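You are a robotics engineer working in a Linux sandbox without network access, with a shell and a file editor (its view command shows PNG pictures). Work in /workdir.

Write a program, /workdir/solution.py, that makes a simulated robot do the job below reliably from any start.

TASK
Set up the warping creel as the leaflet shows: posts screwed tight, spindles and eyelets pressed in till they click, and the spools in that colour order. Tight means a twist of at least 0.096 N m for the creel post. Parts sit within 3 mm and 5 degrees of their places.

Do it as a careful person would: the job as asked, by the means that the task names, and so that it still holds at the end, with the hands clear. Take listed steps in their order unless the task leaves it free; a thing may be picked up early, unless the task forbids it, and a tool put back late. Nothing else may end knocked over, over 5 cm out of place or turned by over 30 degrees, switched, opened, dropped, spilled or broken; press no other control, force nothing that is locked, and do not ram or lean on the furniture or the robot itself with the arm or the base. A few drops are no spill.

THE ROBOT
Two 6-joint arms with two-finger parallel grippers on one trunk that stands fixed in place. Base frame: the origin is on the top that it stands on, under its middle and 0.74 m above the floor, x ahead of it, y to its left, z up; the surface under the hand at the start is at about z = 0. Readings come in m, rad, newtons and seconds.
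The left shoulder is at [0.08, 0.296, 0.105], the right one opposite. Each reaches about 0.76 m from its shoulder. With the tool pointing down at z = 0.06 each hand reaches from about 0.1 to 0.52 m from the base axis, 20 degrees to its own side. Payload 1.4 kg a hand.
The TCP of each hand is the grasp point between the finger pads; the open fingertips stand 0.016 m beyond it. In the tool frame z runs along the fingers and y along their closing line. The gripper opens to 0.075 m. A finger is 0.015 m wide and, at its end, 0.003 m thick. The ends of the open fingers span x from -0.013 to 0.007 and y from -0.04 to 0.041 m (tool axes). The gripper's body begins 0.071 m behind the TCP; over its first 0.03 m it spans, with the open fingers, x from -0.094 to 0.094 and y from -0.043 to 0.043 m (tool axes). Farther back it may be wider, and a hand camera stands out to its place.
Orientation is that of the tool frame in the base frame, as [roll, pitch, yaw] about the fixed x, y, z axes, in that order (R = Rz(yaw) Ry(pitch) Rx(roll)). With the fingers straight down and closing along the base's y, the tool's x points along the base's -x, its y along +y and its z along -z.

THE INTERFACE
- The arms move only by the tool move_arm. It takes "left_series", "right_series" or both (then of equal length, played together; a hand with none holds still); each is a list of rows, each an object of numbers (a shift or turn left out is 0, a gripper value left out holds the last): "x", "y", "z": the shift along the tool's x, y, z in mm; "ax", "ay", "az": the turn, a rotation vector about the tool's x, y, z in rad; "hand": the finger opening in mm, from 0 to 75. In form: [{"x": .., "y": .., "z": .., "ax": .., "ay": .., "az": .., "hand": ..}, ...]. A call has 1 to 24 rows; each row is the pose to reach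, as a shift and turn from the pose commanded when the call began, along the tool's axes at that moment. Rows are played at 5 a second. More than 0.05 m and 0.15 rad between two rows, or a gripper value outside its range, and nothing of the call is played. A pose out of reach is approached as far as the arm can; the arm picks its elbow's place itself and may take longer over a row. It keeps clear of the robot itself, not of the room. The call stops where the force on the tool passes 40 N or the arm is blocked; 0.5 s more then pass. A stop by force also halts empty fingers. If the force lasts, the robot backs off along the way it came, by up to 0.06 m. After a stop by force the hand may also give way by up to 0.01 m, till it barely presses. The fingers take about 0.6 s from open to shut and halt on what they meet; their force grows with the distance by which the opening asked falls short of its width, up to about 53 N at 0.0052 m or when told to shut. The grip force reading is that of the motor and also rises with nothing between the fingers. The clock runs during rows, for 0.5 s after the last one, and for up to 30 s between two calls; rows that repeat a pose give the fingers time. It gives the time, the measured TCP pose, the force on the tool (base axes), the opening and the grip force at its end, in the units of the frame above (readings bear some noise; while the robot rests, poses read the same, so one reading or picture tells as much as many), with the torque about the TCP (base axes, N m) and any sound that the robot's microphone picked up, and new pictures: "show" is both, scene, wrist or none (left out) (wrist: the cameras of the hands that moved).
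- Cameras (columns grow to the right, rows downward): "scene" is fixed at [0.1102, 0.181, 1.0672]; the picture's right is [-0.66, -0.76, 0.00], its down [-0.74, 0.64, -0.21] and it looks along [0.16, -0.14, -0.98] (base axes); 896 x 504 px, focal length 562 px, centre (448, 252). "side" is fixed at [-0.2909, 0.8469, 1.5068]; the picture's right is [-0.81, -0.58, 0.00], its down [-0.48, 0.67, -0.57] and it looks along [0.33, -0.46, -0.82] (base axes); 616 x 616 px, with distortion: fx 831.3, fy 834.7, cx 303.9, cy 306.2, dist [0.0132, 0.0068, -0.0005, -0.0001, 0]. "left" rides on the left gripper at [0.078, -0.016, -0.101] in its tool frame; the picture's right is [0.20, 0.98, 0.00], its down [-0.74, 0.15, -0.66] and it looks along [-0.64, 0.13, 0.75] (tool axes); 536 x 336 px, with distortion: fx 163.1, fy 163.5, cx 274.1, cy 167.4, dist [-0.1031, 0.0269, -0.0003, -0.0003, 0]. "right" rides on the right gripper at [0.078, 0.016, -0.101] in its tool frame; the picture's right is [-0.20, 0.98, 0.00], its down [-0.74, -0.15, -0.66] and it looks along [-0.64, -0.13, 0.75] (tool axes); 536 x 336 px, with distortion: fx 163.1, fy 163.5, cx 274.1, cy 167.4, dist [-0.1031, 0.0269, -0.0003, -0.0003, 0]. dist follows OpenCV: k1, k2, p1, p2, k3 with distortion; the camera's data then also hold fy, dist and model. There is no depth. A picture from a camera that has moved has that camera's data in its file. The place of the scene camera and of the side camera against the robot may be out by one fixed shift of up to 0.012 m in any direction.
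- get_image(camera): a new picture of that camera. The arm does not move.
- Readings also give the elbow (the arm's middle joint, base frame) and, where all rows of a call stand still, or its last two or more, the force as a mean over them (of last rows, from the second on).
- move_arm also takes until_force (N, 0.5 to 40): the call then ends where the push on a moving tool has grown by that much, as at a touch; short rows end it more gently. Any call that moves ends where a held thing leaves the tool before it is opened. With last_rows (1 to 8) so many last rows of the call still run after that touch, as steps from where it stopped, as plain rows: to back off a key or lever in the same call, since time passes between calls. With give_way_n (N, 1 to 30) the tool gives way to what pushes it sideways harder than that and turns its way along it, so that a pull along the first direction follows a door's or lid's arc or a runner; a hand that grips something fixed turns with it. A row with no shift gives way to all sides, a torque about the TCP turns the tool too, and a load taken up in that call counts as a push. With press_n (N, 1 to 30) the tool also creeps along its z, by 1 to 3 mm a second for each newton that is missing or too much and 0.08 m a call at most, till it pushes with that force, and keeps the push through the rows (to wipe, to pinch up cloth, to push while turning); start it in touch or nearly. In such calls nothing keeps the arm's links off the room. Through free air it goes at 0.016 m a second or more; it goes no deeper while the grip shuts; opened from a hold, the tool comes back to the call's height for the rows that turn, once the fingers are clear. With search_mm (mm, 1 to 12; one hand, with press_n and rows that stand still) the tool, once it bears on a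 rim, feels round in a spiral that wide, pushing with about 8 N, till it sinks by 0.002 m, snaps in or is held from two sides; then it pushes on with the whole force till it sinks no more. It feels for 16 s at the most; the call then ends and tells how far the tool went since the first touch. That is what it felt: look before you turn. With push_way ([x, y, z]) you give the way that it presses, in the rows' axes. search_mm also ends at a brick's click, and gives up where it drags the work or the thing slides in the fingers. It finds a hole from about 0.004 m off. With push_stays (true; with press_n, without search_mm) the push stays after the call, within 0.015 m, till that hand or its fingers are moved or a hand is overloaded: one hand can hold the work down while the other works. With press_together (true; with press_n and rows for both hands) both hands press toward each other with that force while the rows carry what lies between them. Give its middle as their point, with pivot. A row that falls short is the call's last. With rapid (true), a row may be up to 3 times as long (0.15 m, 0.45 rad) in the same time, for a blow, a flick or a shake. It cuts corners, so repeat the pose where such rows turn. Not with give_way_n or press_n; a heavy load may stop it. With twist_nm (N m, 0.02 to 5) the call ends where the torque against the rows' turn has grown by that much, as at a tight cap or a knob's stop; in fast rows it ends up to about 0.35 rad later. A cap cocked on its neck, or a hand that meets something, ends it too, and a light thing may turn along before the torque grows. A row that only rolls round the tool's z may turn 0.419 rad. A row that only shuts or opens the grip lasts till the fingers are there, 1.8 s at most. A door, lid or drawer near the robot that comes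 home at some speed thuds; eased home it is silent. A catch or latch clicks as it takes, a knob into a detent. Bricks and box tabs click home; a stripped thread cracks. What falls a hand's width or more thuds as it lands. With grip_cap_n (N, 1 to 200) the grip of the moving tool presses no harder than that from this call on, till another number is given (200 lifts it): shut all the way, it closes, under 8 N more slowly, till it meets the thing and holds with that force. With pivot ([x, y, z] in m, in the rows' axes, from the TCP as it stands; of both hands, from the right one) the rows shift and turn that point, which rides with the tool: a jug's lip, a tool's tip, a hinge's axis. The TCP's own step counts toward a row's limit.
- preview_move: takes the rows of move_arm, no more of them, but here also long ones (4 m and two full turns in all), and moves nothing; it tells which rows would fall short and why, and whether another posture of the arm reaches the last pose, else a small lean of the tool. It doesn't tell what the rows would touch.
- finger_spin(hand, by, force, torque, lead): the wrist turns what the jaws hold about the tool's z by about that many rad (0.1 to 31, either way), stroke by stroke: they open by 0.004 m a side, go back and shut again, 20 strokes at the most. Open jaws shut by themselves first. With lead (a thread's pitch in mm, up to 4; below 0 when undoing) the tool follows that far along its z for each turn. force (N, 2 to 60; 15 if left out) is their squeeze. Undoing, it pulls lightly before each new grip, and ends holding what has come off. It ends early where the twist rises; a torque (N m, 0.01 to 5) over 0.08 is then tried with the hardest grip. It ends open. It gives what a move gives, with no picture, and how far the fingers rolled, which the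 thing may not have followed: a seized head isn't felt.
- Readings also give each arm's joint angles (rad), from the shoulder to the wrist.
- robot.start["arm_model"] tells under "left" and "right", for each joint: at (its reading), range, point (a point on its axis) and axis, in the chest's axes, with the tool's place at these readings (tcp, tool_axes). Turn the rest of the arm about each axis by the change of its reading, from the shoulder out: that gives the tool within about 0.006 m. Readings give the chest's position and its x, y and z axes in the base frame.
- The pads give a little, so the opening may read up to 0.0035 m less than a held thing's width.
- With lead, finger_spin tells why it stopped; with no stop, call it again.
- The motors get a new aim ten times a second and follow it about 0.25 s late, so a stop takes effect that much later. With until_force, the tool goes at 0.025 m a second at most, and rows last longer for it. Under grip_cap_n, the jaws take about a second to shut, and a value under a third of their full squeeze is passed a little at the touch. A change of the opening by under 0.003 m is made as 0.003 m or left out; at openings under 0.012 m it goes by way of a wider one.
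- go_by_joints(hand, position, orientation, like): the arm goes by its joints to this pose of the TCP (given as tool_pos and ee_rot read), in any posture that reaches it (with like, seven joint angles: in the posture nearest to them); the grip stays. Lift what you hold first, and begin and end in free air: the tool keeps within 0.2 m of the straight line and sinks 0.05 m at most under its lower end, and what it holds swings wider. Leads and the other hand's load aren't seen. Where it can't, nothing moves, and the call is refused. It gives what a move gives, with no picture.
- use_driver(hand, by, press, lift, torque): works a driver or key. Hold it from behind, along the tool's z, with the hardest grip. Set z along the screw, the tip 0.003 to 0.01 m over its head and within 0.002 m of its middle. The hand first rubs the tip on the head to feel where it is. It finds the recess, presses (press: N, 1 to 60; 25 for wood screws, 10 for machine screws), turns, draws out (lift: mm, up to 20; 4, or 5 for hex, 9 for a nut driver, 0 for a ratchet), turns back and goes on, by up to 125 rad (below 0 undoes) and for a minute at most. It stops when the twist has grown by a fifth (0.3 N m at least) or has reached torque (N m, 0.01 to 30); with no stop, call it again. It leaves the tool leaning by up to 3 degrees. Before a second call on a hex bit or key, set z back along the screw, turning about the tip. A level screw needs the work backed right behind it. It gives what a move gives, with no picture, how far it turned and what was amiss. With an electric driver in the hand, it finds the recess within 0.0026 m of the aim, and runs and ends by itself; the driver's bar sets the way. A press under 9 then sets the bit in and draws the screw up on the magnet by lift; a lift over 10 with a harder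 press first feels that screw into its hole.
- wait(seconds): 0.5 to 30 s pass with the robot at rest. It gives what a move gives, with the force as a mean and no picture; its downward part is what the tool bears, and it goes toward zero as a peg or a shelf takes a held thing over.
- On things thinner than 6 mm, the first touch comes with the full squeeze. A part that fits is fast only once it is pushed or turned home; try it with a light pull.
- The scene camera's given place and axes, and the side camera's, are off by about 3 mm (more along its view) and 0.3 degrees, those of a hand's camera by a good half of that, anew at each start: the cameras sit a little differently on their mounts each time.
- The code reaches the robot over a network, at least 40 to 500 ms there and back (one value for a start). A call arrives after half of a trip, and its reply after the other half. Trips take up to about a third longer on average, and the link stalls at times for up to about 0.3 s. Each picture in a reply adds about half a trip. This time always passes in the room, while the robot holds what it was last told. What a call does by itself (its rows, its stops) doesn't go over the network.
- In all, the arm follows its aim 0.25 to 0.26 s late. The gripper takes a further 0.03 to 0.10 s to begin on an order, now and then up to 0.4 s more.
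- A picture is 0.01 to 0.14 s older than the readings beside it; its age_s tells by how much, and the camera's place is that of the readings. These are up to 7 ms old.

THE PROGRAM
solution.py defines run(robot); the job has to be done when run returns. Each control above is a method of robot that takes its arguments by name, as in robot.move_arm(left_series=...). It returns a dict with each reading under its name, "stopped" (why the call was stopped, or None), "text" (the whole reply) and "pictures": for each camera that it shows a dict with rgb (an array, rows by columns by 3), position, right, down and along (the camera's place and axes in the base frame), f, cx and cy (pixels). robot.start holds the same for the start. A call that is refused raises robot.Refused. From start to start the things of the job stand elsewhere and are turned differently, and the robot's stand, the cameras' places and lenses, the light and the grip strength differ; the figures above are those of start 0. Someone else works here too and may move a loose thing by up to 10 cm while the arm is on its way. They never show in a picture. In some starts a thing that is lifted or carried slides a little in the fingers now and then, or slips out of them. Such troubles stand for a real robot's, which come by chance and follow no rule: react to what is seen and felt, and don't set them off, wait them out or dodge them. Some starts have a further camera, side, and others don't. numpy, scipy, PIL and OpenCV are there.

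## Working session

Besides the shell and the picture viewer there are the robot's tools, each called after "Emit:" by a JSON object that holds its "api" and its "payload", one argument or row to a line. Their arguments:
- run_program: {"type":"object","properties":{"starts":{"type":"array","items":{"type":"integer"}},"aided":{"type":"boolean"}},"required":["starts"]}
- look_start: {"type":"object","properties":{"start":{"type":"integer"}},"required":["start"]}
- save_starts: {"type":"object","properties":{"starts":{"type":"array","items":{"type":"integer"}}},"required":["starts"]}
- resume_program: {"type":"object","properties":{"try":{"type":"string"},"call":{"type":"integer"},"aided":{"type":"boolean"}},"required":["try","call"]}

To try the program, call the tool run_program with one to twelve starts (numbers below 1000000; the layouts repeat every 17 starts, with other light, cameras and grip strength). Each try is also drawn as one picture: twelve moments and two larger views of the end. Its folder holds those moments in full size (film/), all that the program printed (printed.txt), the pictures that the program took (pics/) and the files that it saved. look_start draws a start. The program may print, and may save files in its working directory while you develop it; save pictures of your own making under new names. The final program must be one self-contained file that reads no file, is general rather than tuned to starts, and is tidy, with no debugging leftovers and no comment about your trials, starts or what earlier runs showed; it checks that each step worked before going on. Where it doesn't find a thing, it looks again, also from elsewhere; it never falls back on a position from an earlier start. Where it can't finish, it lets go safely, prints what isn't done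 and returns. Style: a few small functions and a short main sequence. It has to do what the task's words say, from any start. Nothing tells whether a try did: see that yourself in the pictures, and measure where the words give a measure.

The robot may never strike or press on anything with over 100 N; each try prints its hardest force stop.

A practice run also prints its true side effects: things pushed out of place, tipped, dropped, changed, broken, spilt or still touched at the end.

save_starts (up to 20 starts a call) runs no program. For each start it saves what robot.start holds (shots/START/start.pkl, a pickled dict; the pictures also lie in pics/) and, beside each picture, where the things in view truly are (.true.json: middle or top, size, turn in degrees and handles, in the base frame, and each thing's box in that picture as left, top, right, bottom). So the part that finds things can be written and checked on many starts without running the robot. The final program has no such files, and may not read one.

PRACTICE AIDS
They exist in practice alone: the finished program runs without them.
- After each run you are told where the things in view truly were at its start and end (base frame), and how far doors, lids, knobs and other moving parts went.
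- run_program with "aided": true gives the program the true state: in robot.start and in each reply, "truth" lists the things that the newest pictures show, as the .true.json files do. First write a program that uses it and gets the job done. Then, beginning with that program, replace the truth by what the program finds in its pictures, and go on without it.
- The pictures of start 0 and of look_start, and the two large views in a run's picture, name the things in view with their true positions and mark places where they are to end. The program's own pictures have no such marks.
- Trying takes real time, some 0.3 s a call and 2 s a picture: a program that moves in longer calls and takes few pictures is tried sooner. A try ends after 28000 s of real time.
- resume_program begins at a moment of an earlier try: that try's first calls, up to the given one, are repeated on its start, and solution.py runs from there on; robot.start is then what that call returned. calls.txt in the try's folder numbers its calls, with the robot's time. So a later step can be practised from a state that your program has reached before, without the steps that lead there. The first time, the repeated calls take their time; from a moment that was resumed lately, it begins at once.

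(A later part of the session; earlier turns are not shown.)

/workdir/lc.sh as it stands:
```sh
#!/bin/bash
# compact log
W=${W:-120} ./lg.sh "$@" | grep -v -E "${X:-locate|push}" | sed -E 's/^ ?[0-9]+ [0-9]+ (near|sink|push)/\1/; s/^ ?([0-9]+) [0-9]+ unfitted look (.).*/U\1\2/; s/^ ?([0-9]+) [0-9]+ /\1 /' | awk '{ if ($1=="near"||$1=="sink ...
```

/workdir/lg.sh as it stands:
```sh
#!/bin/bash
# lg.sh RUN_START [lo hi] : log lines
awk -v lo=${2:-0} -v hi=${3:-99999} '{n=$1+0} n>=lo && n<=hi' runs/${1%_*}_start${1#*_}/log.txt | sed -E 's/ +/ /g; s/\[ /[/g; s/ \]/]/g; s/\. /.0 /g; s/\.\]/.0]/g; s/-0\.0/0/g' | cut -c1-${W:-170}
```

Emit:
{"api": "run_program", "payload": {
  "starts": [34,39,44,45],
  "aided": true
}}

```text
start 34: the program ran to its end; ended at 587 s after 223 calls; force stops 0; side effects: none; picture: runs/021_start34/film.png
truly, at the start (base frame, m): warp spool middle [0.43, -0.31, 0.044], turned 59.0 degrees; warp spool middle [0.343, -0.199, 0.044], turned 158.0 degrees; warp spool middle [0.435, -0.202, 0.044], turned -52.0 degrees; warp spool middle [0.293, -0.294, 0.044], turned -45.0 degrees; guide rail middle [0.357, 0.426, 0.018], turned 0.0 degrees; creel spindle middle [0.152, 0.308, 0.011], turned 86.0 degrees; creel spindle middle [0.508, 0.374, 0.019], turned -67.0 degrees; creel spindle middle [0.198, 0.225, 0.011], turned -96.0 degrees; creel spindle middle [0.148, 0.362, 0.011], turned 86.0 degrees; creel post middle [0.402, 0.29, 0.104], turned -90.0 degrees; creel post middle [0.402, 0.36, 0.104], turned -90.0 degrees; guide eyelet middle [0.217, -0.13, 0.01], turned 179.0 degrees; guide eyelet middle [0.306, -0.354, 0.018], turned 89.0 degrees; guide eyelet middle [0.229, -0.366, 0.022], turned 147.0 degrees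; guide eyelet middle [0.153, -0.209, 0.009], turned 77.0 degrees; spool board middle [0.337, -0.26, 0.013], turned -90.0 degrees
truly, at the end (base frame, m): warp spool middle [0.43, -0.31, 0.044], turned 59.0 degrees; warp spool middle [0.343, -0.199, 0.044], turned 158.0 degrees; warp spool middle [0.435, -0.202, 0.044], turned -52.0 degrees; warp spool middle [0.293, -0.294, 0.044], turned -45.0 degrees; guide rail middle [0.357, 0.426, 0.018], turned 0.0 degrees; creel spindle middle [0.152, 0.308, 0.011], turned 86.0 degrees; creel spindle middle [0.508, 0.374, 0.019], turned -67.0 degrees; creel spindle middle [0.198, 0.225, 0.011], turned -96.0 degrees; creel spindle middle [0.148, 0.362, 0.011], turned 86.0 degrees; creel post middle [0.344, 0.192, 0.109], turned -67.0 degrees; creel post middle [0.402, 0.36, 0.104], turned -90.0 degrees; guide eyelet middle [0.217, -0.13, 0.01], turned 179.0 degrees; guide eyelet middle [0.306, -0.354, 0.018], turned 89.0 degrees; guide eyelet middle [0.229, -0.366, 0.022], turned 147.0 degrees; guide eyelet middle [0.153, -0.209, 0.009], turned 77.0 degrees; spindle board middle [0.357, 0.36, 0.014], turned -90.0 degrees
FAILED the post does not tighten

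start 39: the program ran to its end; ended at 600 s after 169 calls; force stops 0; side effects: none; picture: runs/021_start39/film.png
truly, at the start (base frame, m): warp spool middle [0.389, -0.055, 0.044], turned 18.0 degrees; warp spool middle [0.454, 0.14, 0.036], turned -70.0 degrees; warp spool middle [0.442, 0.043, 0.044], turned 124.0 degrees; warp spool middle [0.299, -0.077, 0.044], turned 76.0 degrees; guide rail middle [0.357, 0.676, 0.018], turned 0.0 degrees; creel spindle middle [0.185, 0.636, 0.017], turned 113.0 degrees; creel spindle middle [0.458, 0.589, 0.019], turned -37.0 degrees; creel spindle middle [0.28, 0.732, 0.017], turned 123.0 degrees; creel spindle middle [0.234, 0.483, 0.011], turned -59.0 degrees; creel post middle [0.402, 0.54, 0.104], turned -90.0 degrees; creel post middle [0.402, 0.61, 0.104], turned -90.0 degrees; guide eyelet middle [0.229, 0.11, 0.01], turned -166.0 degrees; guide eyelet middle [0.272, 0.117, 0.01], turned 159.0 degrees; guide eyelet middle [0.289, 0.037, 0.018], turned 79.0 degrees; guide eyelet middle [0.328, -0.012, 0.018], turned 76.0 degrees; creel base middle [0.337, 0.3, 0.017], turned -90.0 degrees
truly, at the end (base frame, m): warp spool middle [0.389, -0.055, 0.044], turned 18.0 degrees; warp spool middle [0.454, 0.14, 0.036], turned -70.0 degrees; warp spool middle [0.442, 0.043, 0.044], turned 124.0 degrees; warp spool middle [0.299, -0.077, 0.044], turned 76.0 degrees; guide rail middle [0.357, 0.676, 0.018], turned 0.0 degrees; creel spindle middle [0.185, 0.636, 0.017], turned 113.0 degrees; creel spindle middle [0.458, 0.589, 0.019], turned -37.0 degrees; creel spindle middle [0.28, 0.732, 0.017], turned 123.0 degrees; creel spindle middle [0.234, 0.483, 0.011], turned -59.0 degrees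; creel post middle [0.402, 0.54, 0.104], turned -90.0 degrees; creel post middle [0.402, 0.61, 0.104], turned -90.0 degrees; guide eyelet middle [0.229, 0.11, 0.01], turned -166.0 degrees; guide eyelet middle [0.272, 0.117, 0.01], turned 159.0 degrees; guide eyelet middle [0.289, 0.037, 0.018], turned 79.0 degrees; guide eyelet middle [0.328, -0.012, 0.018], turned 76.0 degrees; creel base middle [0.337, 0.3, 0.017], turned -90.0 degrees
FAILED no yellow is to be seen

start 44: the program ran to its end; ended at 940 s after 389 calls; force stops 0; side effects: none; picture: runs/021_start44/film.png
truly, at the start (base frame, m): warp spool middle [0.287, -0.081, 0.044], turned 3.0 degrees; warp spool middle [0.217, 0.035, 0.044], turned -90.0 degrees; warp spool middle [0.31, 0.064, 0.044], turned 31.0 degrees; warp spool middle [0.206, -0.054, 0.044], turned -168.0 degrees; guide rail middle [0.257, 0.676, 0.018], turned 0.0 degrees; creel spindle middle [0.202, 0.827, 0.011], turned -151.0 degrees; creel spindle middle [0.216, 0.725, 0.016], turned 32.0 degrees; creel spindle middle [0.119, 0.475, 0.015], turned -33.0 degrees; creel spindle middle [0.365, 0.49, 0.017], turned -49.0 degrees; creel post middle [0.302, 0.54, 0.104], turned -90.0 degrees; creel post middle [0.302, 0.61, 0.104], turned -90.0 degrees; guide eyelet middle [0.177, 0.089, 0.019], turned -120.0 degrees; guide eyelet middle [0.168, 0.041, 0.017], turned -31.0 degrees; guide eyelet middle [0.312, 0.003, 0.018], turned -26.0 degrees; guide eyelet middle [0.144, -0.109, 0.02], turned 85.0 degrees; towel middle [0.361, -0.262, 0.02], its own corners [[0.415, -0.348, 0.001], [0.41, -0.25, 0.001], [0.322, -0.195, 0.001], [0.294, -0.266, 0.001]], 17% lying open
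truly, at the end (base frame, m): warp spool middle [0.287, -0.081, 0.044], turned 3.0 degrees; warp spool middle [0.217, 0.035, 0.044], turned -90.0 degrees; warp spool middle [0.31, 0.064, 0.044], turned 31.0 degrees; warp spool middle [0.206, -0.054, 0.044], turned -168.0 degrees; guide rail middle [0.257, 0.676, 0.018], turned 0.0 degrees; creel spindle middle [0.202, 0.827, 0.011], turned -146.0 degrees; creel spindle middle [0.215, 0.726, 0.016], turned 49.0 degrees; creel spindle middle [0.239, 0.398, 0.072], turned 165.0 degrees; creel spindle middle [0.351, 0.234, 0.011], turned 25.0 degrees; creel post middle [0.243, 0.157, 0.109], turned 159.0 degrees; creel post middle [0.238, 0.441, 0.109], turned -159.0 degrees; guide eyelet middle [0.177, 0.089, 0.019], turned -120.0 degrees; guide eyelet middle [0.168, 0.041, 0.017], turned -31.0 degrees; guide eyelet middle [0.312, 0.003, 0.018], turned -26.0 degrees; guide eyelet middle [0.144, -0.109, 0.02], turned 85.0 degrees; creel base middle [0.24, 0.299, 0.017], turned -89.0 degrees
FAILED the fingers do not get round the spindle

start 45: the program ran to its end; ended at 2471 s after 1194 calls; force stops 0; side effects: cr eye is still touched; picture: runs/021_start45/film.png
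truly, at the start (base frame, m): warp spool middle [0.392, -0.24, 0.044], turned -73.0 degrees; warp spool middle [0.354, -0.119, 0.044], turned -149.0 degrees; warp spool middle [0.469, 0.013, 0.036], turned 168.0 degrees; warp spool middle [0.442, -0.146, 0.044], turned 20.0 degrees; guide rail middle [0.357, 0.526, 0.018], turned 0.0 degrees; creel spindle middle [0.221, 0.345, 0.017], turned -36.0 degrees; creel spindle middle [0.199, 0.425, 0.021], turned -79.0 degrees; creel spindle middle [0.461, 0.332, 0.016], turned -4.0 degrees; creel spindle middle [0.382, 0.586, 0.016], turned 78.0 degrees; creel post middle [0.402, 0.39, 0.104], turned -90.0 degrees; creel post middle [0.402, 0.46, 0.104], turned -90.0 degrees; guide eyelet middle [0.28, -0.123, 0.017], turned 144.0 degrees; guide eyelet middle [0.295, -0.028, 0.009], turned 92.0 degrees; guide eyelet middle [0.271, -0.187, 0.018], turned 92.0 degrees; guide eyelet middle [0.239, -0.034, 0.01], turned 178.0 degrees; towel middle [0.461, -0.412, 0.02], its own corners [[0.515, -0.498, 0.001], [0.51, -0.4, 0.001], [0.422, -0.345, 0.001], [0.394, -0.416, 0.001]], 17% lying open
truly, at the end (base frame, m): warp spool middle [0.386, 0.2, 0.075], turned 2.0 degrees; warp spool middle [0.356, 0.14, 0.075], turned 145.0 degrees; warp spool middle [0.326, 0.081, 0.075], turned 91.0 degrees; warp spool middle [0.296, 0.023, 0.075], turned -52.0 degrees; guide rail middle [0.341, 0.111, 0.193], turned 63.0 degrees; creel spindle middle [0.356, 0.141, 0.072], turned 92.0 degrees; creel spindle middle [0.296, 0.024, 0.072], turned 120.0 degrees; creel spindle middle [0.326, 0.082, 0.072], turned -33.0 degrees; creel spindle middle [0.386, 0.2, 0.072], turned 176.0 degrees; creel post middle [0.406, 0.238, 0.109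], turned -174.0 degrees; creel post middle [0.277, -0.015, 0.109], turned 146.0 degrees; guide eyelet middle [0.205, 0.101, 0.009], turned -140.0 degrees; guide eyelet middle [0.259, -0.042, 0.009], turned 79.0 degrees; guide eyelet middle [0.391, -0.133, 0.017], turned 66.0 degrees; guide eyelet middle [0.16, 0.449, 0.292], turned 1.0 degrees; spindle board middle [0.364, 0.467, 0.014], turned -91.0 degrees
FAILED the eyelet does not go in
A hand is not free, as there is no way to put the eyelet down.
```

```bash
cd /workdir; ./lc.sh 021_34 0 900 | cut -c1-260 | head -40; ./lg.sh 021_39 0 900 | cut -c1-100 | head -40;  ./lc.sh 021_44 0 900 | cut -c1-260 | head -90
```

```text
16 front 4.287204858275481 5.1190446159306235
16 leaflet (np.float64(1.830431861509222), ('blue', 'white', 'red', 'yellow')) 1.3251437455642836
16 CHECKPOINT s cpu 27
20 post [411.5 291.1 103.3] left merit 17.0 [-4.5 0.0 125.0 0.0 165.0 0.0] 
25 reached [-0.2 -0.2 0.5] [4.8 0.9 1.4]
26 gripped 18.6 [0.1 0 0.4 0.1 0.0 -0.1]
33 slide [0.0 0.0 0.0 0.0 0 0] 0.0
33 hover 0 0 [-3.6 1.1 31.0] in hand [27.8 -0.3 122.1 -0.1 -165.1 -0.4] | near [-0.2 0.5 15.7]
36 hover 0 1 [0.0 0.6 15.9] in hand [27.7 -0.2 122.3 -0.1 -165.2 -0.3] | sink 5 [0.1 -0.5 5.9] [3.1 -1.9 2.4] | sink 8 [-0.1 0.1 4.4] [3.4 -2.4 4.0]
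40 seen [0.7 0.5 4.3]
41 down [0.6 -0.3 4.1] [4.2 -3.0 3.5]
45 seated [0.1 0.1 4.2 0 0.1 0.0] 2
60 stroke 0.67 torque 0.03 [0.1 0.1 3.9 0 0.1 0.0]
68 stroke 1.34 torque 0.01 [0.1 0.1 3.2 0 0.1 0.0]
76 stroke 2.00 torque 0.02 [0.1 0.1 2.8 0 0.1 0.0]
84 stroke 2.67 torque 01 [0.1 0.1 2.4 0 0.1 0.0]
92 stroke 3.34 torque 0.01 [0.1 0.1 2.0 0 0.1 0.0]
100 stroke 4.01 torque 0.09 [0.1 0.1 2.3 0 0.1 0.0]
108 stroke 4.68 torque 0.15 [0.1 0.1 2.5 0 0.1 0.0]
116 stroke 5.34 torque 0.19 [0.1 0.1 2.7 -0.1 0.1 0.0]
117 SNAG the post does not tighten
117 lost spindle -5.854565723156983
117 lost spindle -4.772372243600037
129 stroke 0.67 torque 0.20 [0.1 0.1 2.6 -0.1 0.1 0.0]
137 stroke 1.34 torque 0.15 [0.1 0.1 2.8 -0.1 0.1 0.0]
138 SNAG the post does not tighten
150 stroke 0.67 torque 0.20 [0.1 0.1 2.6 -0.1 0.1 0.0]
158 stroke 1.34 torque 0.20 [0.1 0.1 2.7 -0.1 0.1 0.0]
159 SNAG the post does not tighten
171 stroke 0.67 torque 0.15 [0.2 0.1 2.7 -0.1 0.1 0.0]
179 stroke 1.34 torque 0.19 [0.2 0.1 2.8 -0.1 0.1 0.0]
180 SNAG the post does not tighten
192 stroke 0.67 torque 0.13 [0.2 0.1 2.7 -0.1 0.1 0.0]
200 stroke 1.34 torque 0.15 [0.2 0.1 2.7 -0.1 0.1 0.0]
201 SNAG the post does not tighten
213 stroke 0.67 torque 0.17 [0.2 0.0 2.8 -0.1 0.1 0.0]
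221 stroke 1.34 torque 0.18 [0.2 0.0 2.8 -0.1 0.1 0.0]
222 SNAG the post does not tighten
222 Traceback (most recent call last):
 5 9 locate base [342.3 297.2 0.0] [0.0 0.0 1.0] 53 0.71
 5 9 locate spindle board [361.6 608.0 0.0] [0.0 0.0 1.0] 62 0.78
 5 9 locate spool board [343.3 -12.8 0.0] [0.0 0.0 1.0] 79 0.75
 19 45 front 5.148225498010928 4.276531440226429
 19 45 locate leaflet [549.2 203.7 0.0] [0.5 0 0.9] 154 0.56
 19 45 locate rail [362.3 673.2 8.0] [0.0 0.0 1.0] 121 0.66
 19 45 locate post [407.4 537.6 28.0] [0.0 0.0 1.0] 98 0.65
 19 45 locate post [406.8 607.7 28.0] [0.0 0.0 1.0] 70 0.60
 19 45 locate blue [394.4 -57.6 8.0] [0.0 0.0 1.0] 68 0.61
 19 45 locate red [447.5 40.7 8.0] [0.0 0.0 1.0] 56 0.43
 19 45 locate yellow [304.2 -79.5 8.0] [0.0 0.0 1.0] 24 0.28
 21 65 locate yellow [-14.6 613.4 0.0] [0.0 0.0 1.0] 0 0.00
 26 79 locate yellow [303.8 -78.8 8.0] [0.0 0.0 1.0] 26 0.25
 32 98 locate yellow [303.2 -80.0 8.0] [0.0 0.0 1.0] 41 0.28
 38 118 locate yellow [303.5 -79.7 8.0] [0.0 0.0 1.0] 57 0.30
 46 151 locate yellow [304.0 -80.2 8.0] [0.0 0.0 1.0] 47 0.26
 52 172 locate yellow [304.7 -79.7 8.0] [0.0 0.0 1.0] 48 0.27
 57 189 locate yellow [304.7 -79.7 8.0] [0.0 0.0 1.0] 47 0.30
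 64 215 locate yellow [304.4 -78.1 8.0] [0.0 0.0 1.0] 42 0.28
 66 222 locate yellow [304.3 -79.7 8.0] [0.0 0.0 1.0] 47 0.31
 74 254 locate yellow [645.5 105.0 24.0] [1.0 0.1 0] 0 0.00
 80 278 locate yellow [-4.0 -494.7 20.9] [0.7 -0.6 0.4] 0 0.00
 87 302 locate yellow [615.0 52.2 0.0] [0.0 0.0 1.0] 0 0.00
 95 329 locate yellow [615.9 384.6 0.0] [0.0 0.0 1.0] 0 0.00
 102 355 locate yellow [303.9 -78.8 8.0] [0.0 0.0 1.0] 37 0.27
 106 371 unfitted look left
 111 389 locate yellow [304.4 -78.3 8.0] [0.0 0.0 1.0] 42 0.25
 118 412 locate yellow [304.1 -78.3 8.0] [0.0 0.0 1.0] 44 0.29
 121 424 locate yellow [304.0 -78.1 8.0] [0.0 0.0 1.0] 43 0.28
 127 442 locate yellow [304.9 -78.4 8.0] [0.0 0.0 1.0] 34 0.25
 130 457 unfitted look right
 134 468 locate yellow [-21.5 -606.5 0.0] [0.0 0.0 1.0] 0 0.00
 141 493 locate yellow [42.3 -586.8 22.6] [-0.4 0.9 0.2] 0 0.00
 147 514 locate yellow [116.5 -586.6 38.5] [-1.0 0.0 -0.2] 0 0.00
 153 536 locate yellow [-38.4 554.0 0.0] [0.0 0.0 1.0] 0 0.00
 159 559 locate yellow [303.7 -79.6 8.0] [0.0 0.0 1.0] 37 0.29
 168 595 Traceback (most recent call last):
 File "/workdir/devrun.py", line 66, in job
 if not resume: seats=seats_of(shop.base,survey(shop)); save('s',shop,seats)
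 ~~~~~~^^^^^^

16 front 4.349715907072522 5.214633266744661
16 leaflet (np.float64(1.836931838392906), ('blue', 'white', 'red', 'yellow')) 1.3085976187888684
16 CHECKPOINT s cpu 30
21 post [313.8 608.4 103.5] left merit 17.0 [-4.5 0.0 125.0 0.0 165.0 0.0] 
26 reached [0.7 0.1 -2.3] [2.7 5.3 2.8]
27 gripped 18.7 [0.1 0.4 -1.9 0.2 -0.1 0.1]
34 slide [0.0 0 0.0 0 0 0] 0.0
34 hover 0 0 [-2.7 0 32.0] in hand [27.7 0.4 119.5 0.1 -165.2 0.4] | near [-0.8 0.1 14.3]
37 hover 0 1 [-0.2 -0.2 14.4] in hand [27.7 0.4 119.5 0.1 -165.3 0.4] | sink 5 [0.4 0.7 7.4] [1.3 3.1 2.1] | sink 8 [0.8 0.6 4.3] [1.4 1.8 1.2]
41 seen [0.8 0.8 4.0]
42 down [0.9 0.4 4.1] [-2.0 -0.4 -1.3]
46 seated [0.2 0.1 3.7 -0.1 0.2 0] 2
62 stroke 0.69 torque 0.04 [0.1 0.1 3.2 0 0.2 0]
70 stroke 1.37 torque 01 [0.1 0.1 2.6 0 0.2 0]
78 stroke 2.06 torque 0.03 [0.1 0.0 1.8 0 0.2 0]
86 stroke 2.74 torque 0.06 [0.1 0.0 1.3 0 0.2 0]
94 stroke 3.43 torque 0.02 [0.1 0.0 0.6 0 0.2 0]
102 stroke 4.12 torque 0.12 [0.1 0.0 0 -0.1 0.2 0]
110 stroke 4.80 torque 0.22 [0.1 0 -0.1 -0.1 0.2 0]
111 CHECKPOINT 0 cpu 41
115 post [314.0 538.3 103.4] left merit 17.1 [-4.0 0.0 125.4 0.0 170.0 0.0] 
120 reached [0.5 0.1 -1.0] [2.9 3.4 1.7]
121 gripped 18.7 [-0.6 0.6 -1.4 0.0 -0.1 -0.3]
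128 slide [0 0 0 0 0.0 0] 0.0
128 hover 0 0 [-0.6 1.2 29.8] in hand [16.0 0.4 125.4 0.0 -170.3 0.3] | near [-0.2 0 15.5]
131 hover 0 1 [0.0 0.4 15.4] in hand [16.3 0.4 125.6 0.0 -170.3 0.3] | sink 5 [0.0 0.2 6.6] [1.5 -1.1 2.0] | sink 8 [0.8 -1.0 2.8] [-1.1 -0.8 0.5]
135 seen [0.6 -1.3 3.0]
136 down [1.1 -0.5 2.3] [-2.4 0.3 -0.5]
140 seated [0.1 -0.2 1.9 0.5 0.2 0.0] 2
156 stroke 0.69 torque 0.03 [0.1 -0.2 2.7 0.5 0.1 0.0]
164 stroke 1.37 torque 00 [0.1 -0.2 2.6 0.4 0.1 0.0]
172 stroke 2.06 torque 0.02 [0.0 -0.2 2.0 0.4 0.1 0.0]
180 stroke 2.74 torque 0.02 [0.0 -0.2 1.3 0.5 0.1 0.0]
188 stroke 3.43 torque 0.03 [0.0 -0.2 0.8 0.4 0.1 0.0]
196 stroke 4.12 torque 0.11 [0.0 -0.2 0.1 0.4 0.1 0.0]
200 !! ['stopped in row 4 (left hand): the held thing left the tool; the commanded pose is now the measured one']
205 stroke 4.80 torque 0.02 [0.0 -0.2 -0.1 0.4 0.1 0.0]
213 stroke 5.49 torque 0.32 [0 -0.2 -0.1 0.4 0.1 0.0]
221 stroke 6.17 torque 0.27 [0 -0.2 0 0.4 0.1 0.0]
222 CHECKPOINT 1 cpu 53
227 spindle [130.3 474.3 16.1] left merit 13.6 [6.0 0.0 56.1 0 -115.0 0] 
231 reached [-5.8 3.3 5.3] [-2.0 0.4 1.2]
234 reached [-3.5 2.5 2.3] [-0.7 -1.5 2.1]
237 reached [-2.2 -0.2 1.8] [-0.8 -0.4 2.0]
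238 gripped 10.9 [1.4 -2.0 1.3 0.5 0.6 -0.1]
245 slide [0.0 0.0 -7.0 0 0.0 0.0] 1.3890899992363632
245 hover 0 0 [-5.5 1.4 43.4] in hand [-45.9 -0.2 29.3 -0.3 115.2 0.4] | near [-4.1 4.6 27.2] | near [-1.1 1.0 24.2] | near [-0.7 0.5 22.9]
250 hover 0 1 [-0.8 -0.5 22.5] in hand [-46.4 -0.2 29.5 -0.3 114.9 0.4] | sink 5 [-0.5 -0.3 14.4] [-1.5 -0.9 2.3]
254 hover 0 2 [-0.7 2.9 32.1] in hand [-46.6 -0.2 29.6 -0.3 114.8 0.4] | near [-0.3 0.9 23.5] | sink 5 [-0.2 0.4 13.9] [-6.9 2.5 0.0] | sink 11 [0.1 0.6 9.2] [-3.1 0.7 2.4]
259 seen [-0.2 0.5 9.0]
260 down [0.2 -0.1 4.3] [-1.0 -1.4 1.4]
264 seated [0.0 0.2 -1.2 -0.3 -0.3 0.0] 2
274 press left lean 11 [0.0 3.9 5.6 0.2 -1.7 0.4]
279 !! ['heard: snap']
282 CHECKPOINT 2 cpu 65
287 spindle [212.5 826.5 11.2] left merit 14.2 [7.7 0.0 44.1 0 -125.0 0] 
291 reached [-8.6 4.7 11.8] [-0.2 0.6 1.4]
294 reached [-4.1 0.3 3.7] [-0.8 -1.4 0.0]
297 reached [-3.5 1.2 5.9] [-0.4 0.3 1.3]
298 SNAG the fingers do not get round the spindle
302 spindle [226.9 723.3 14.9] left merit 11.1 [-9.2 0.0 27.4 0.0 65.0 0.0] rest
305 reached [-7.2 4.0 9.6] [-1.1 0.0 1.5]
308 reached [-3.3 1.4 3.4] [0.2 1.9 1.1]
311 reached [-3.1 0.6 3.9] [-0.1 0.3 1.5]
312 SNAG the fingers do not get round the spindle
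316 spindle [375.9 487.7 17.1] left merit 11.1 [-11.2 0.0 16.0 0.0 85.0 0.0] rest
319 reached [-7.4 5.8 4.6] [-1.0 0.9 2.2]
322 reached [-3.0 2.0 1.3] [-0.6 1.0 1.2]
323 gripped 10.7 [-1.1 -3.3 1.3 0.9 0.1 0.3]
336 spindle [375.4 231.8 11.0] left merit 15.1 [-8.5 0.0 35.7 0.0 115.0 0.0] 
340 reached [-6.4 9.0 2.1] [0.7 -0.2 1.6]
343 reached [-3.7 5.8 0.5] [-0.9 2.2 2.6]
345 SNAG things have moved
345 lost spindle -7.340431945045925
349 spindle [212.7 826.4 10.0] left merit 13.6 [6.9 0.0 29.7 0 -130.0 0] 
353 reached [-8.7 6.4 13.4] [-0.8 0.3 1.4]
356 reached [-3.3 2.5 9.7] [0.6 0.0 1.8]
359 reached [-3.2 1.5 5.5] [-0.4 1.7 1.2]
360 SNAG the fingers do not get round the spindle
364 spindle [213.5 827.7 9.8] left merit 11.5 [6.9 0.0 29.7 0 -130.0 0] 
367 reached [-6.9 4.7 11.3] [0.5 -0.7 1.4]
370 reached [-4.0 2.1 6.1] [1.2 0.2 3.8]
373 reached [-3.5 1.2 7.7] [-0.7 0.2 2.0]
374 SNAG the fingers do not get round the spindle
378 spindle [213.4 827.6 10.4] left merit 12.3 [6.9 0.0 29.7 0 -130.0 0] 
381 reached [-6.2 3.8 1.2] [4.7 8.9 0.4] | U383l
384 reached [-5.4 2.6 4.2] [-4.0 -5.9 -0.1]
386 rescued [('spindle board', array([21.5, 3.9]), array([24.3, 12.4])), ('spindle', array([21.8, 4.1]), array([22. | U386l
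387 reached [-5.8 0.9 -0.3] [-7.4 -12.5 -2.6]
```

```bash
cd /workdir; cat e4.py; python e4.py 021_44 283 345 left | cut -c1-200; cat runs/0{19,21}_start*/log.txt | grep locate | awk '{k=$4; if($5=="board")k=k"b"; r=$NF; n=$(NF-1); a[k]=a[k]" "n"/"r} END {for(k in a) print k, substr(a[k],1,900)}'
```

```text
from mv import *
np.set_printoptions(precision=1)
run,lo,hi=sys.argv[1],int(sys.argv[2]),int(sys.argv[3])
for m in moves(run):
    if lo<=m['n']<=hi and (len(sys.argv)<5 or m['side']==sys.argv[4]):
        print(m['n'],m['side'][0],[w for w in m['who'] if w not in('steer','play','<genexpr>')][-1][:6],len(m['aims']),'moved',(m['q']-m['q0'])/DEG,'way',''.join('+' if w>.5 else '-' if w<-.5 else '0' for w in m['way']),'strain',(m['aims'][-1]-m['q'])/DEG)
283 l travel 20 moved [ 30.3  42.8 -21.1 -38.6 -13.5 112.3] way +++--+ strain [-0.8  1.6  1.4 -1.2 -0.2 -0.7]
285 l travel 24 moved [  10.8    1.7   -7.6    6.3   -1.  -146.6] way ++-+-- strain [-0.6  1.   1.3 -1.   0.4 -1. ]
286 l travel 13 moved [  4.7   0.8  -2.7   1.9   0.2 -67.1] way ++-+-- strain [-0.7  1.   1.3 -0.8  0.2 -1.3]
288 l grip 3 moved [-0.   0.1 -0.2  0.1 -0.1 -0.4] way ++-+-- strain [-0.7  1.   1.5 -0.9  0.3 -1. ]
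289 l travel 12 moved [ -8.9  18.8 -24.    7.1 -21.9  52.6] way -+-+-+ strain [-1.1  1.   1.6 -0.7 -0.4 -0.1]
291 l move 8 moved [ 0.1  0.7  6.8 -7.1  0.1  0. ] way -++-+- strain [-1.1  1.5  1.8 -1.1  0.8 -1.2]
292 l move 4 moved [-0.2 -0.3 -6.1  6.8 -0.  -0.1] way ---++- strain [-1.  -0.5  1.4 -0.6  0.5 -0.9]
294 l move 8 moved [-0.5  0.3  7.8 -7.8 -0.1 -0.6] way -++-+- strain [-1.   1.5  1.2 -0.9  0.7 -1.1]
295 l move 4 moved [ 0.2 -0.7 -6.4  6.8  0.1  0.5] way ---++0 strain [-0.8 -0.  -0.1  0.5  0.5 -0.6]
297 l move 7 moved [-0.   0.3  6.8 -7.4 -0.  -0. ] way -++-+- strain [-1.   1.7  1.1 -0.4  0.7 -1.6]
298 l move 4 moved [ 0.1 -0.2 -8.2  8.2 -0.  -0. ] way ---++- strain [-0.8  0.   1.4 -0.4  0.6 -0.8]
299 l travel 13 moved [ 15.4   0.4 -10.3  35.4  47.6  -6.8] way ++-++- strain [-0.6  0.2  3.6 -2.   0.9 -0.7]
301 l travel 11 moved [  4.1   9.8 -20.5   0.4   9.7  53.3] way ++--++ strain [-0.6 -2.1  8.2 -4.9  0.8  0. ]
303 l travel 12 moved [-16.8 -20.3  41.7 -22.1 -15.3  47.7] way --+--+ strain [-1.1 -0.6  2.4 -1.7 -0.1  0. ]
305 l move 7 moved [-0.1  0.2  6.8 -7.3  0.1  0.2] way -++-+- strain [-1.   1.   2.2 -1.9  0.9 -1. ]
306 l move 4 moved [-0.1 -0.2 -6.3  7.4  0.  -0.3] way ---++- strain [-1.  -0.6  1.3 -0.9  0.8 -0.7]
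308 l move 8 moved [-0.4 -0.   8.1 -9.1  0.1 -0.5] way -++-+- strain [-1.1  1.1  1.7 -1.5  0.7 -1. ]
309 l move 4 moved [ 0.2 -0.  -8.7  9.4  0.2  0.4] way -0-++0 strain [-0.8  0.   2.  -1.3  0.7 -0.2]
311 l move 8 moved [ 0.   0.1  8.6 -9.1  0.1 -0.4] way -++-+- strain [-1.2  0.8  2.2 -2.   0.6 -1.1]
312 l move 4 moved [ 0.2 -0.  -7.9  8.9 -0.   0.4] way -0-++0 strain [-0.9 -0.1  1.3 -1.1  0.7 -0.2]
313 l travel 15 moved [-18.7  -5.7   9.   13.    8.9 -78.1] way -++++- strain [-1.1  1.1  1.8 -1.   1.4 -0.9]
315 l travel 6 moved [-11.1  -1.3  -0.9   3.8 -15.7 -28.5] way ---+-- strain [-1.1 -0.1  0.1 -0.3  0.4 -0.6]
317 l travel 13 moved [ -8.7 -16.9  28.3 -28.5  -2.8  59.4] way --+--+ strain [-1.1 -0.1  1.1 -1.5  0.5 -0.3]
319 l move 7 moved [-0.1  1.4  5.8 -7.8 -0.  -0.2] way -++-+- strain [-1.1  1.6  0.7 -1.3  1.5 -1. ]
320 l move 4 moved [-0.  -1.5 -5.3  7.7  0.3  0.1] way ---++- strain [-1.1 -0.  -0.3 -0.4  1.2 -0.9]
322 l move 7 moved [-0.7  2.4  5.  -8.  -0.  -0.6] way -++-+- strain [-1.2  1.3  0.9 -1.4  1.2 -1. ]
323 l grip 6 moved [-0.  -0.   0.1 -0.   0.1 -0. ] way -++-+- strain [-1.2  1.4  0.8 -1.4  1.1 -1. ]
324 l move 6 moved [ 0.4 -2.3 -3.2  6.  -0.5  0.1] way ---+0- strain [-0.7  0.2 -0.4 -0.2  0.4 -0.5]
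326 l travel 24 moved [-44.4  -5.7   3.    5.7   2.9  76.8] way -+++++ strain [-0.7  0.9  0.3 -0.6  1.1  0.5]
327 l travel 5 moved [-6.2  3.8  2.5  0.5  0.6 11.4] way -+++++ strain [-0.9  1.3 -0.5 -0.3  1.   0. ]
329 l move 6 moved [-0.1  1.6  2.7 -4.2  0.  -0.2] way -++-+- strain [-1.   1.2 -0.1 -1.3  1.  -0.7]
330 l grip 3 moved [-0.  -0.   0.1 -0.2 -0.  -0. ] way -++-+- strain [-1.   1.2 -0.2 -1.1  1.  -0.7]
332 l move 7 moved [ 0.3 -2.7 -4.2  8.6 -0.4 -0.1] way ---+0- strain [-0.4 -0.2 -0.9 -0.4  0.3 -0.1]
333 l travel 5 moved [-16.7  13.4 -18.3  16.4  -9.5  -8.5] way -+-+-- strain [-0.3  1.1 -1.6  0.1  0.1 -0.1]
335 l travel 13 moved [  7.5   0.4  -1.2  -4.9  -1.4 -57.9] way ++---- strain [-0.2  1.1 -1.3 -0.9  0.5 -0.5]
337 l grip 3 moved [ 0.1  0.1 -0.1  0.   0.  -0.3] way ++---- strain [-0.3  1.  -1.2 -0.9  0.4 -0.2]
338 l travel 15 moved [ -7.4  -1.1  15.5  -5.2 -16.6  42.6] way -++--0 strain [-0.6  1.1 -0.5 -1.1 -0.2  0.7]
340 l move 7 moved [-0.2  3.9  3.7 -6.9 -0.1  0.1] way -++-++ strain [-0.8  1.2 -0.6 -1.2  0.8  0.5]
341 l move 4 moved [ 0.  -3.3 -3.5  7.  -0.   0.2] way ---+++ strain [-0.7 -0.2 -1.4 -0.1  0.9  0.6]
343 l move 7 moved [-0.2  4.3  2.4 -6.7  0.  -0.4] way -++-+- strain [-0.8  1.4 -1.  -1.   0.8 -0.4]
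344 l move 4 moved [ 0.1 -4.5 -2.4  7.  -0.1  0.4] way ---+++ strain [-0.6 -0.1 -1.4 -0.3  1.   0.6]
spindle  113/0.75 60/0.49 39/0.54 30/0.38 41/0.43 20/0.68 17/0.70 18/0.64 18/0.62 87/0.66 79/0.71 69/0.57 45/0.46 48/0.70 51/0.70 57/0.73 52/0.65 41/0.57 77/0.66 64/0.63 44/0.39 33/0.35 55/0.73 47/0.68 40/0.57 18/0.31 56/0.75 11/0.57 48/0.64 40/0.52 53/0.77 39/0.54 59/0.77 65/0.62 55/0.66 59/0.51 52/0.52 51/0.67 53/0.71 48/0.71 30/0.77 28/0.81 100/0.71 71/0.51 40/0.57 39/0.51 61/0.55 50/0.59 49/0.57 38/0.46 47/0.62 60/0.76 49/0.70 50/0.66 56/0.76 55/0.77 20/0.32 56/0.76 56/0.75 57/0.65 55/0.49 46/0.41 32/0.42 49/0.70 55/0.70 53/0.71 38/0.56 12/0.52 31/0.37 20/0.34 11/0.57 48/0.56 41/0.68
spoolb  83/0.82 79/0.74 71/0.77 67/0.74 83/0.82 79/0.75 69/0.75 67/0.74
eyelet  3/0.45 24/0.52 20/0.46 18/0.45 18/0.43 22/0.55 20/0.48 31/0.64 21/0.55 21/0.42 17/0.43 18/0.44 19/0.53 21/0.55 3/0.43 3/0.42 9/0.35 18/0.34 10/0.55 4/0.58 6/0.50 17/0.45 8/0.38 4/0.48 15/0.44 9/0.37 4/0.55 13/0.40 6/0.44 5/0.48 9/0.36 17/0.42 8/0.34 4/0.62 15/0.43 18/0.39 8/0.59 30/0.52 26/0.48 24/0.41 22/0.33 29/0.62 30/0.68 29/0.71 22/0.51 21/0.55 21/0.48 28/0.59
base  73/0.77 10/0.45 22/0.37 0/0.00 3/0.11 3/0.08 -0/-0.00 9/0.27 14/0.20 0/0.00 0/0.00 -0/-0.00 13/0.22 0/0.00 1/0.61 53/0.72 53/0.72 72/0.78 72/0.79 53/0.71 37/0.69 72/0.78 5/0.33 25/0.59
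red  45/0.54 37/0.39 71/0.47 40/0.39 55/0.56 56/0.43 61/0.45 45/0.49
white  51/0.51 81/0.65 64/0.60 64/0.68 51/0.58 83/0.64 69/0.61
yellow  49/0.62 35/0.35 51/0.40 81/0.66 52/0.71 24/0.28 0/0.00 26/0.25 41/0.28 57/0.30 47/0.26 48/0.27 47/0.30 42/0.28 47/0.31 0/0.00 0/0.00 0/0.00 0/0.00 37/0.27 42/0.25 44/0.29 43/0.28 34/0.25 0/0.00 0/0.00 0/0.00 0/0.00 37/0.29 42/0.36 57/0.64
rail  142/0.66 41/0.84 148/0.63 155/0.58 122/0.64 95/0.74 121/0.66 126/0.70 127/0.56 18/0.48 59/0.68
leaflet  135/0.54 156/0.60 146/0.51 174/0.59 122/0.54 154/0.56 174/0.62 178/0.59
post  88/0.61 69/0.52 18/0.57 44/0.59 17/0.53 28/0.73 21/0.72 88/0.65 73/0.58 85/0.60 70/0.51 59/0.65 53/0.55 68/0.72 47/0.58 98/0.65 70/0.60 63/0.64 61/0.60 98/0.63 67/0.48
spindleb  74/0.82 31/0.74 63/0.79 76/0.79 70/0.75 74/0.82 62/0.78 61/0.72 70/0.75
blue  38/0.59 48/0.62 61/0.49 47/0.54 39/0.51 68/0.61 51/0.48 45/0.52
```

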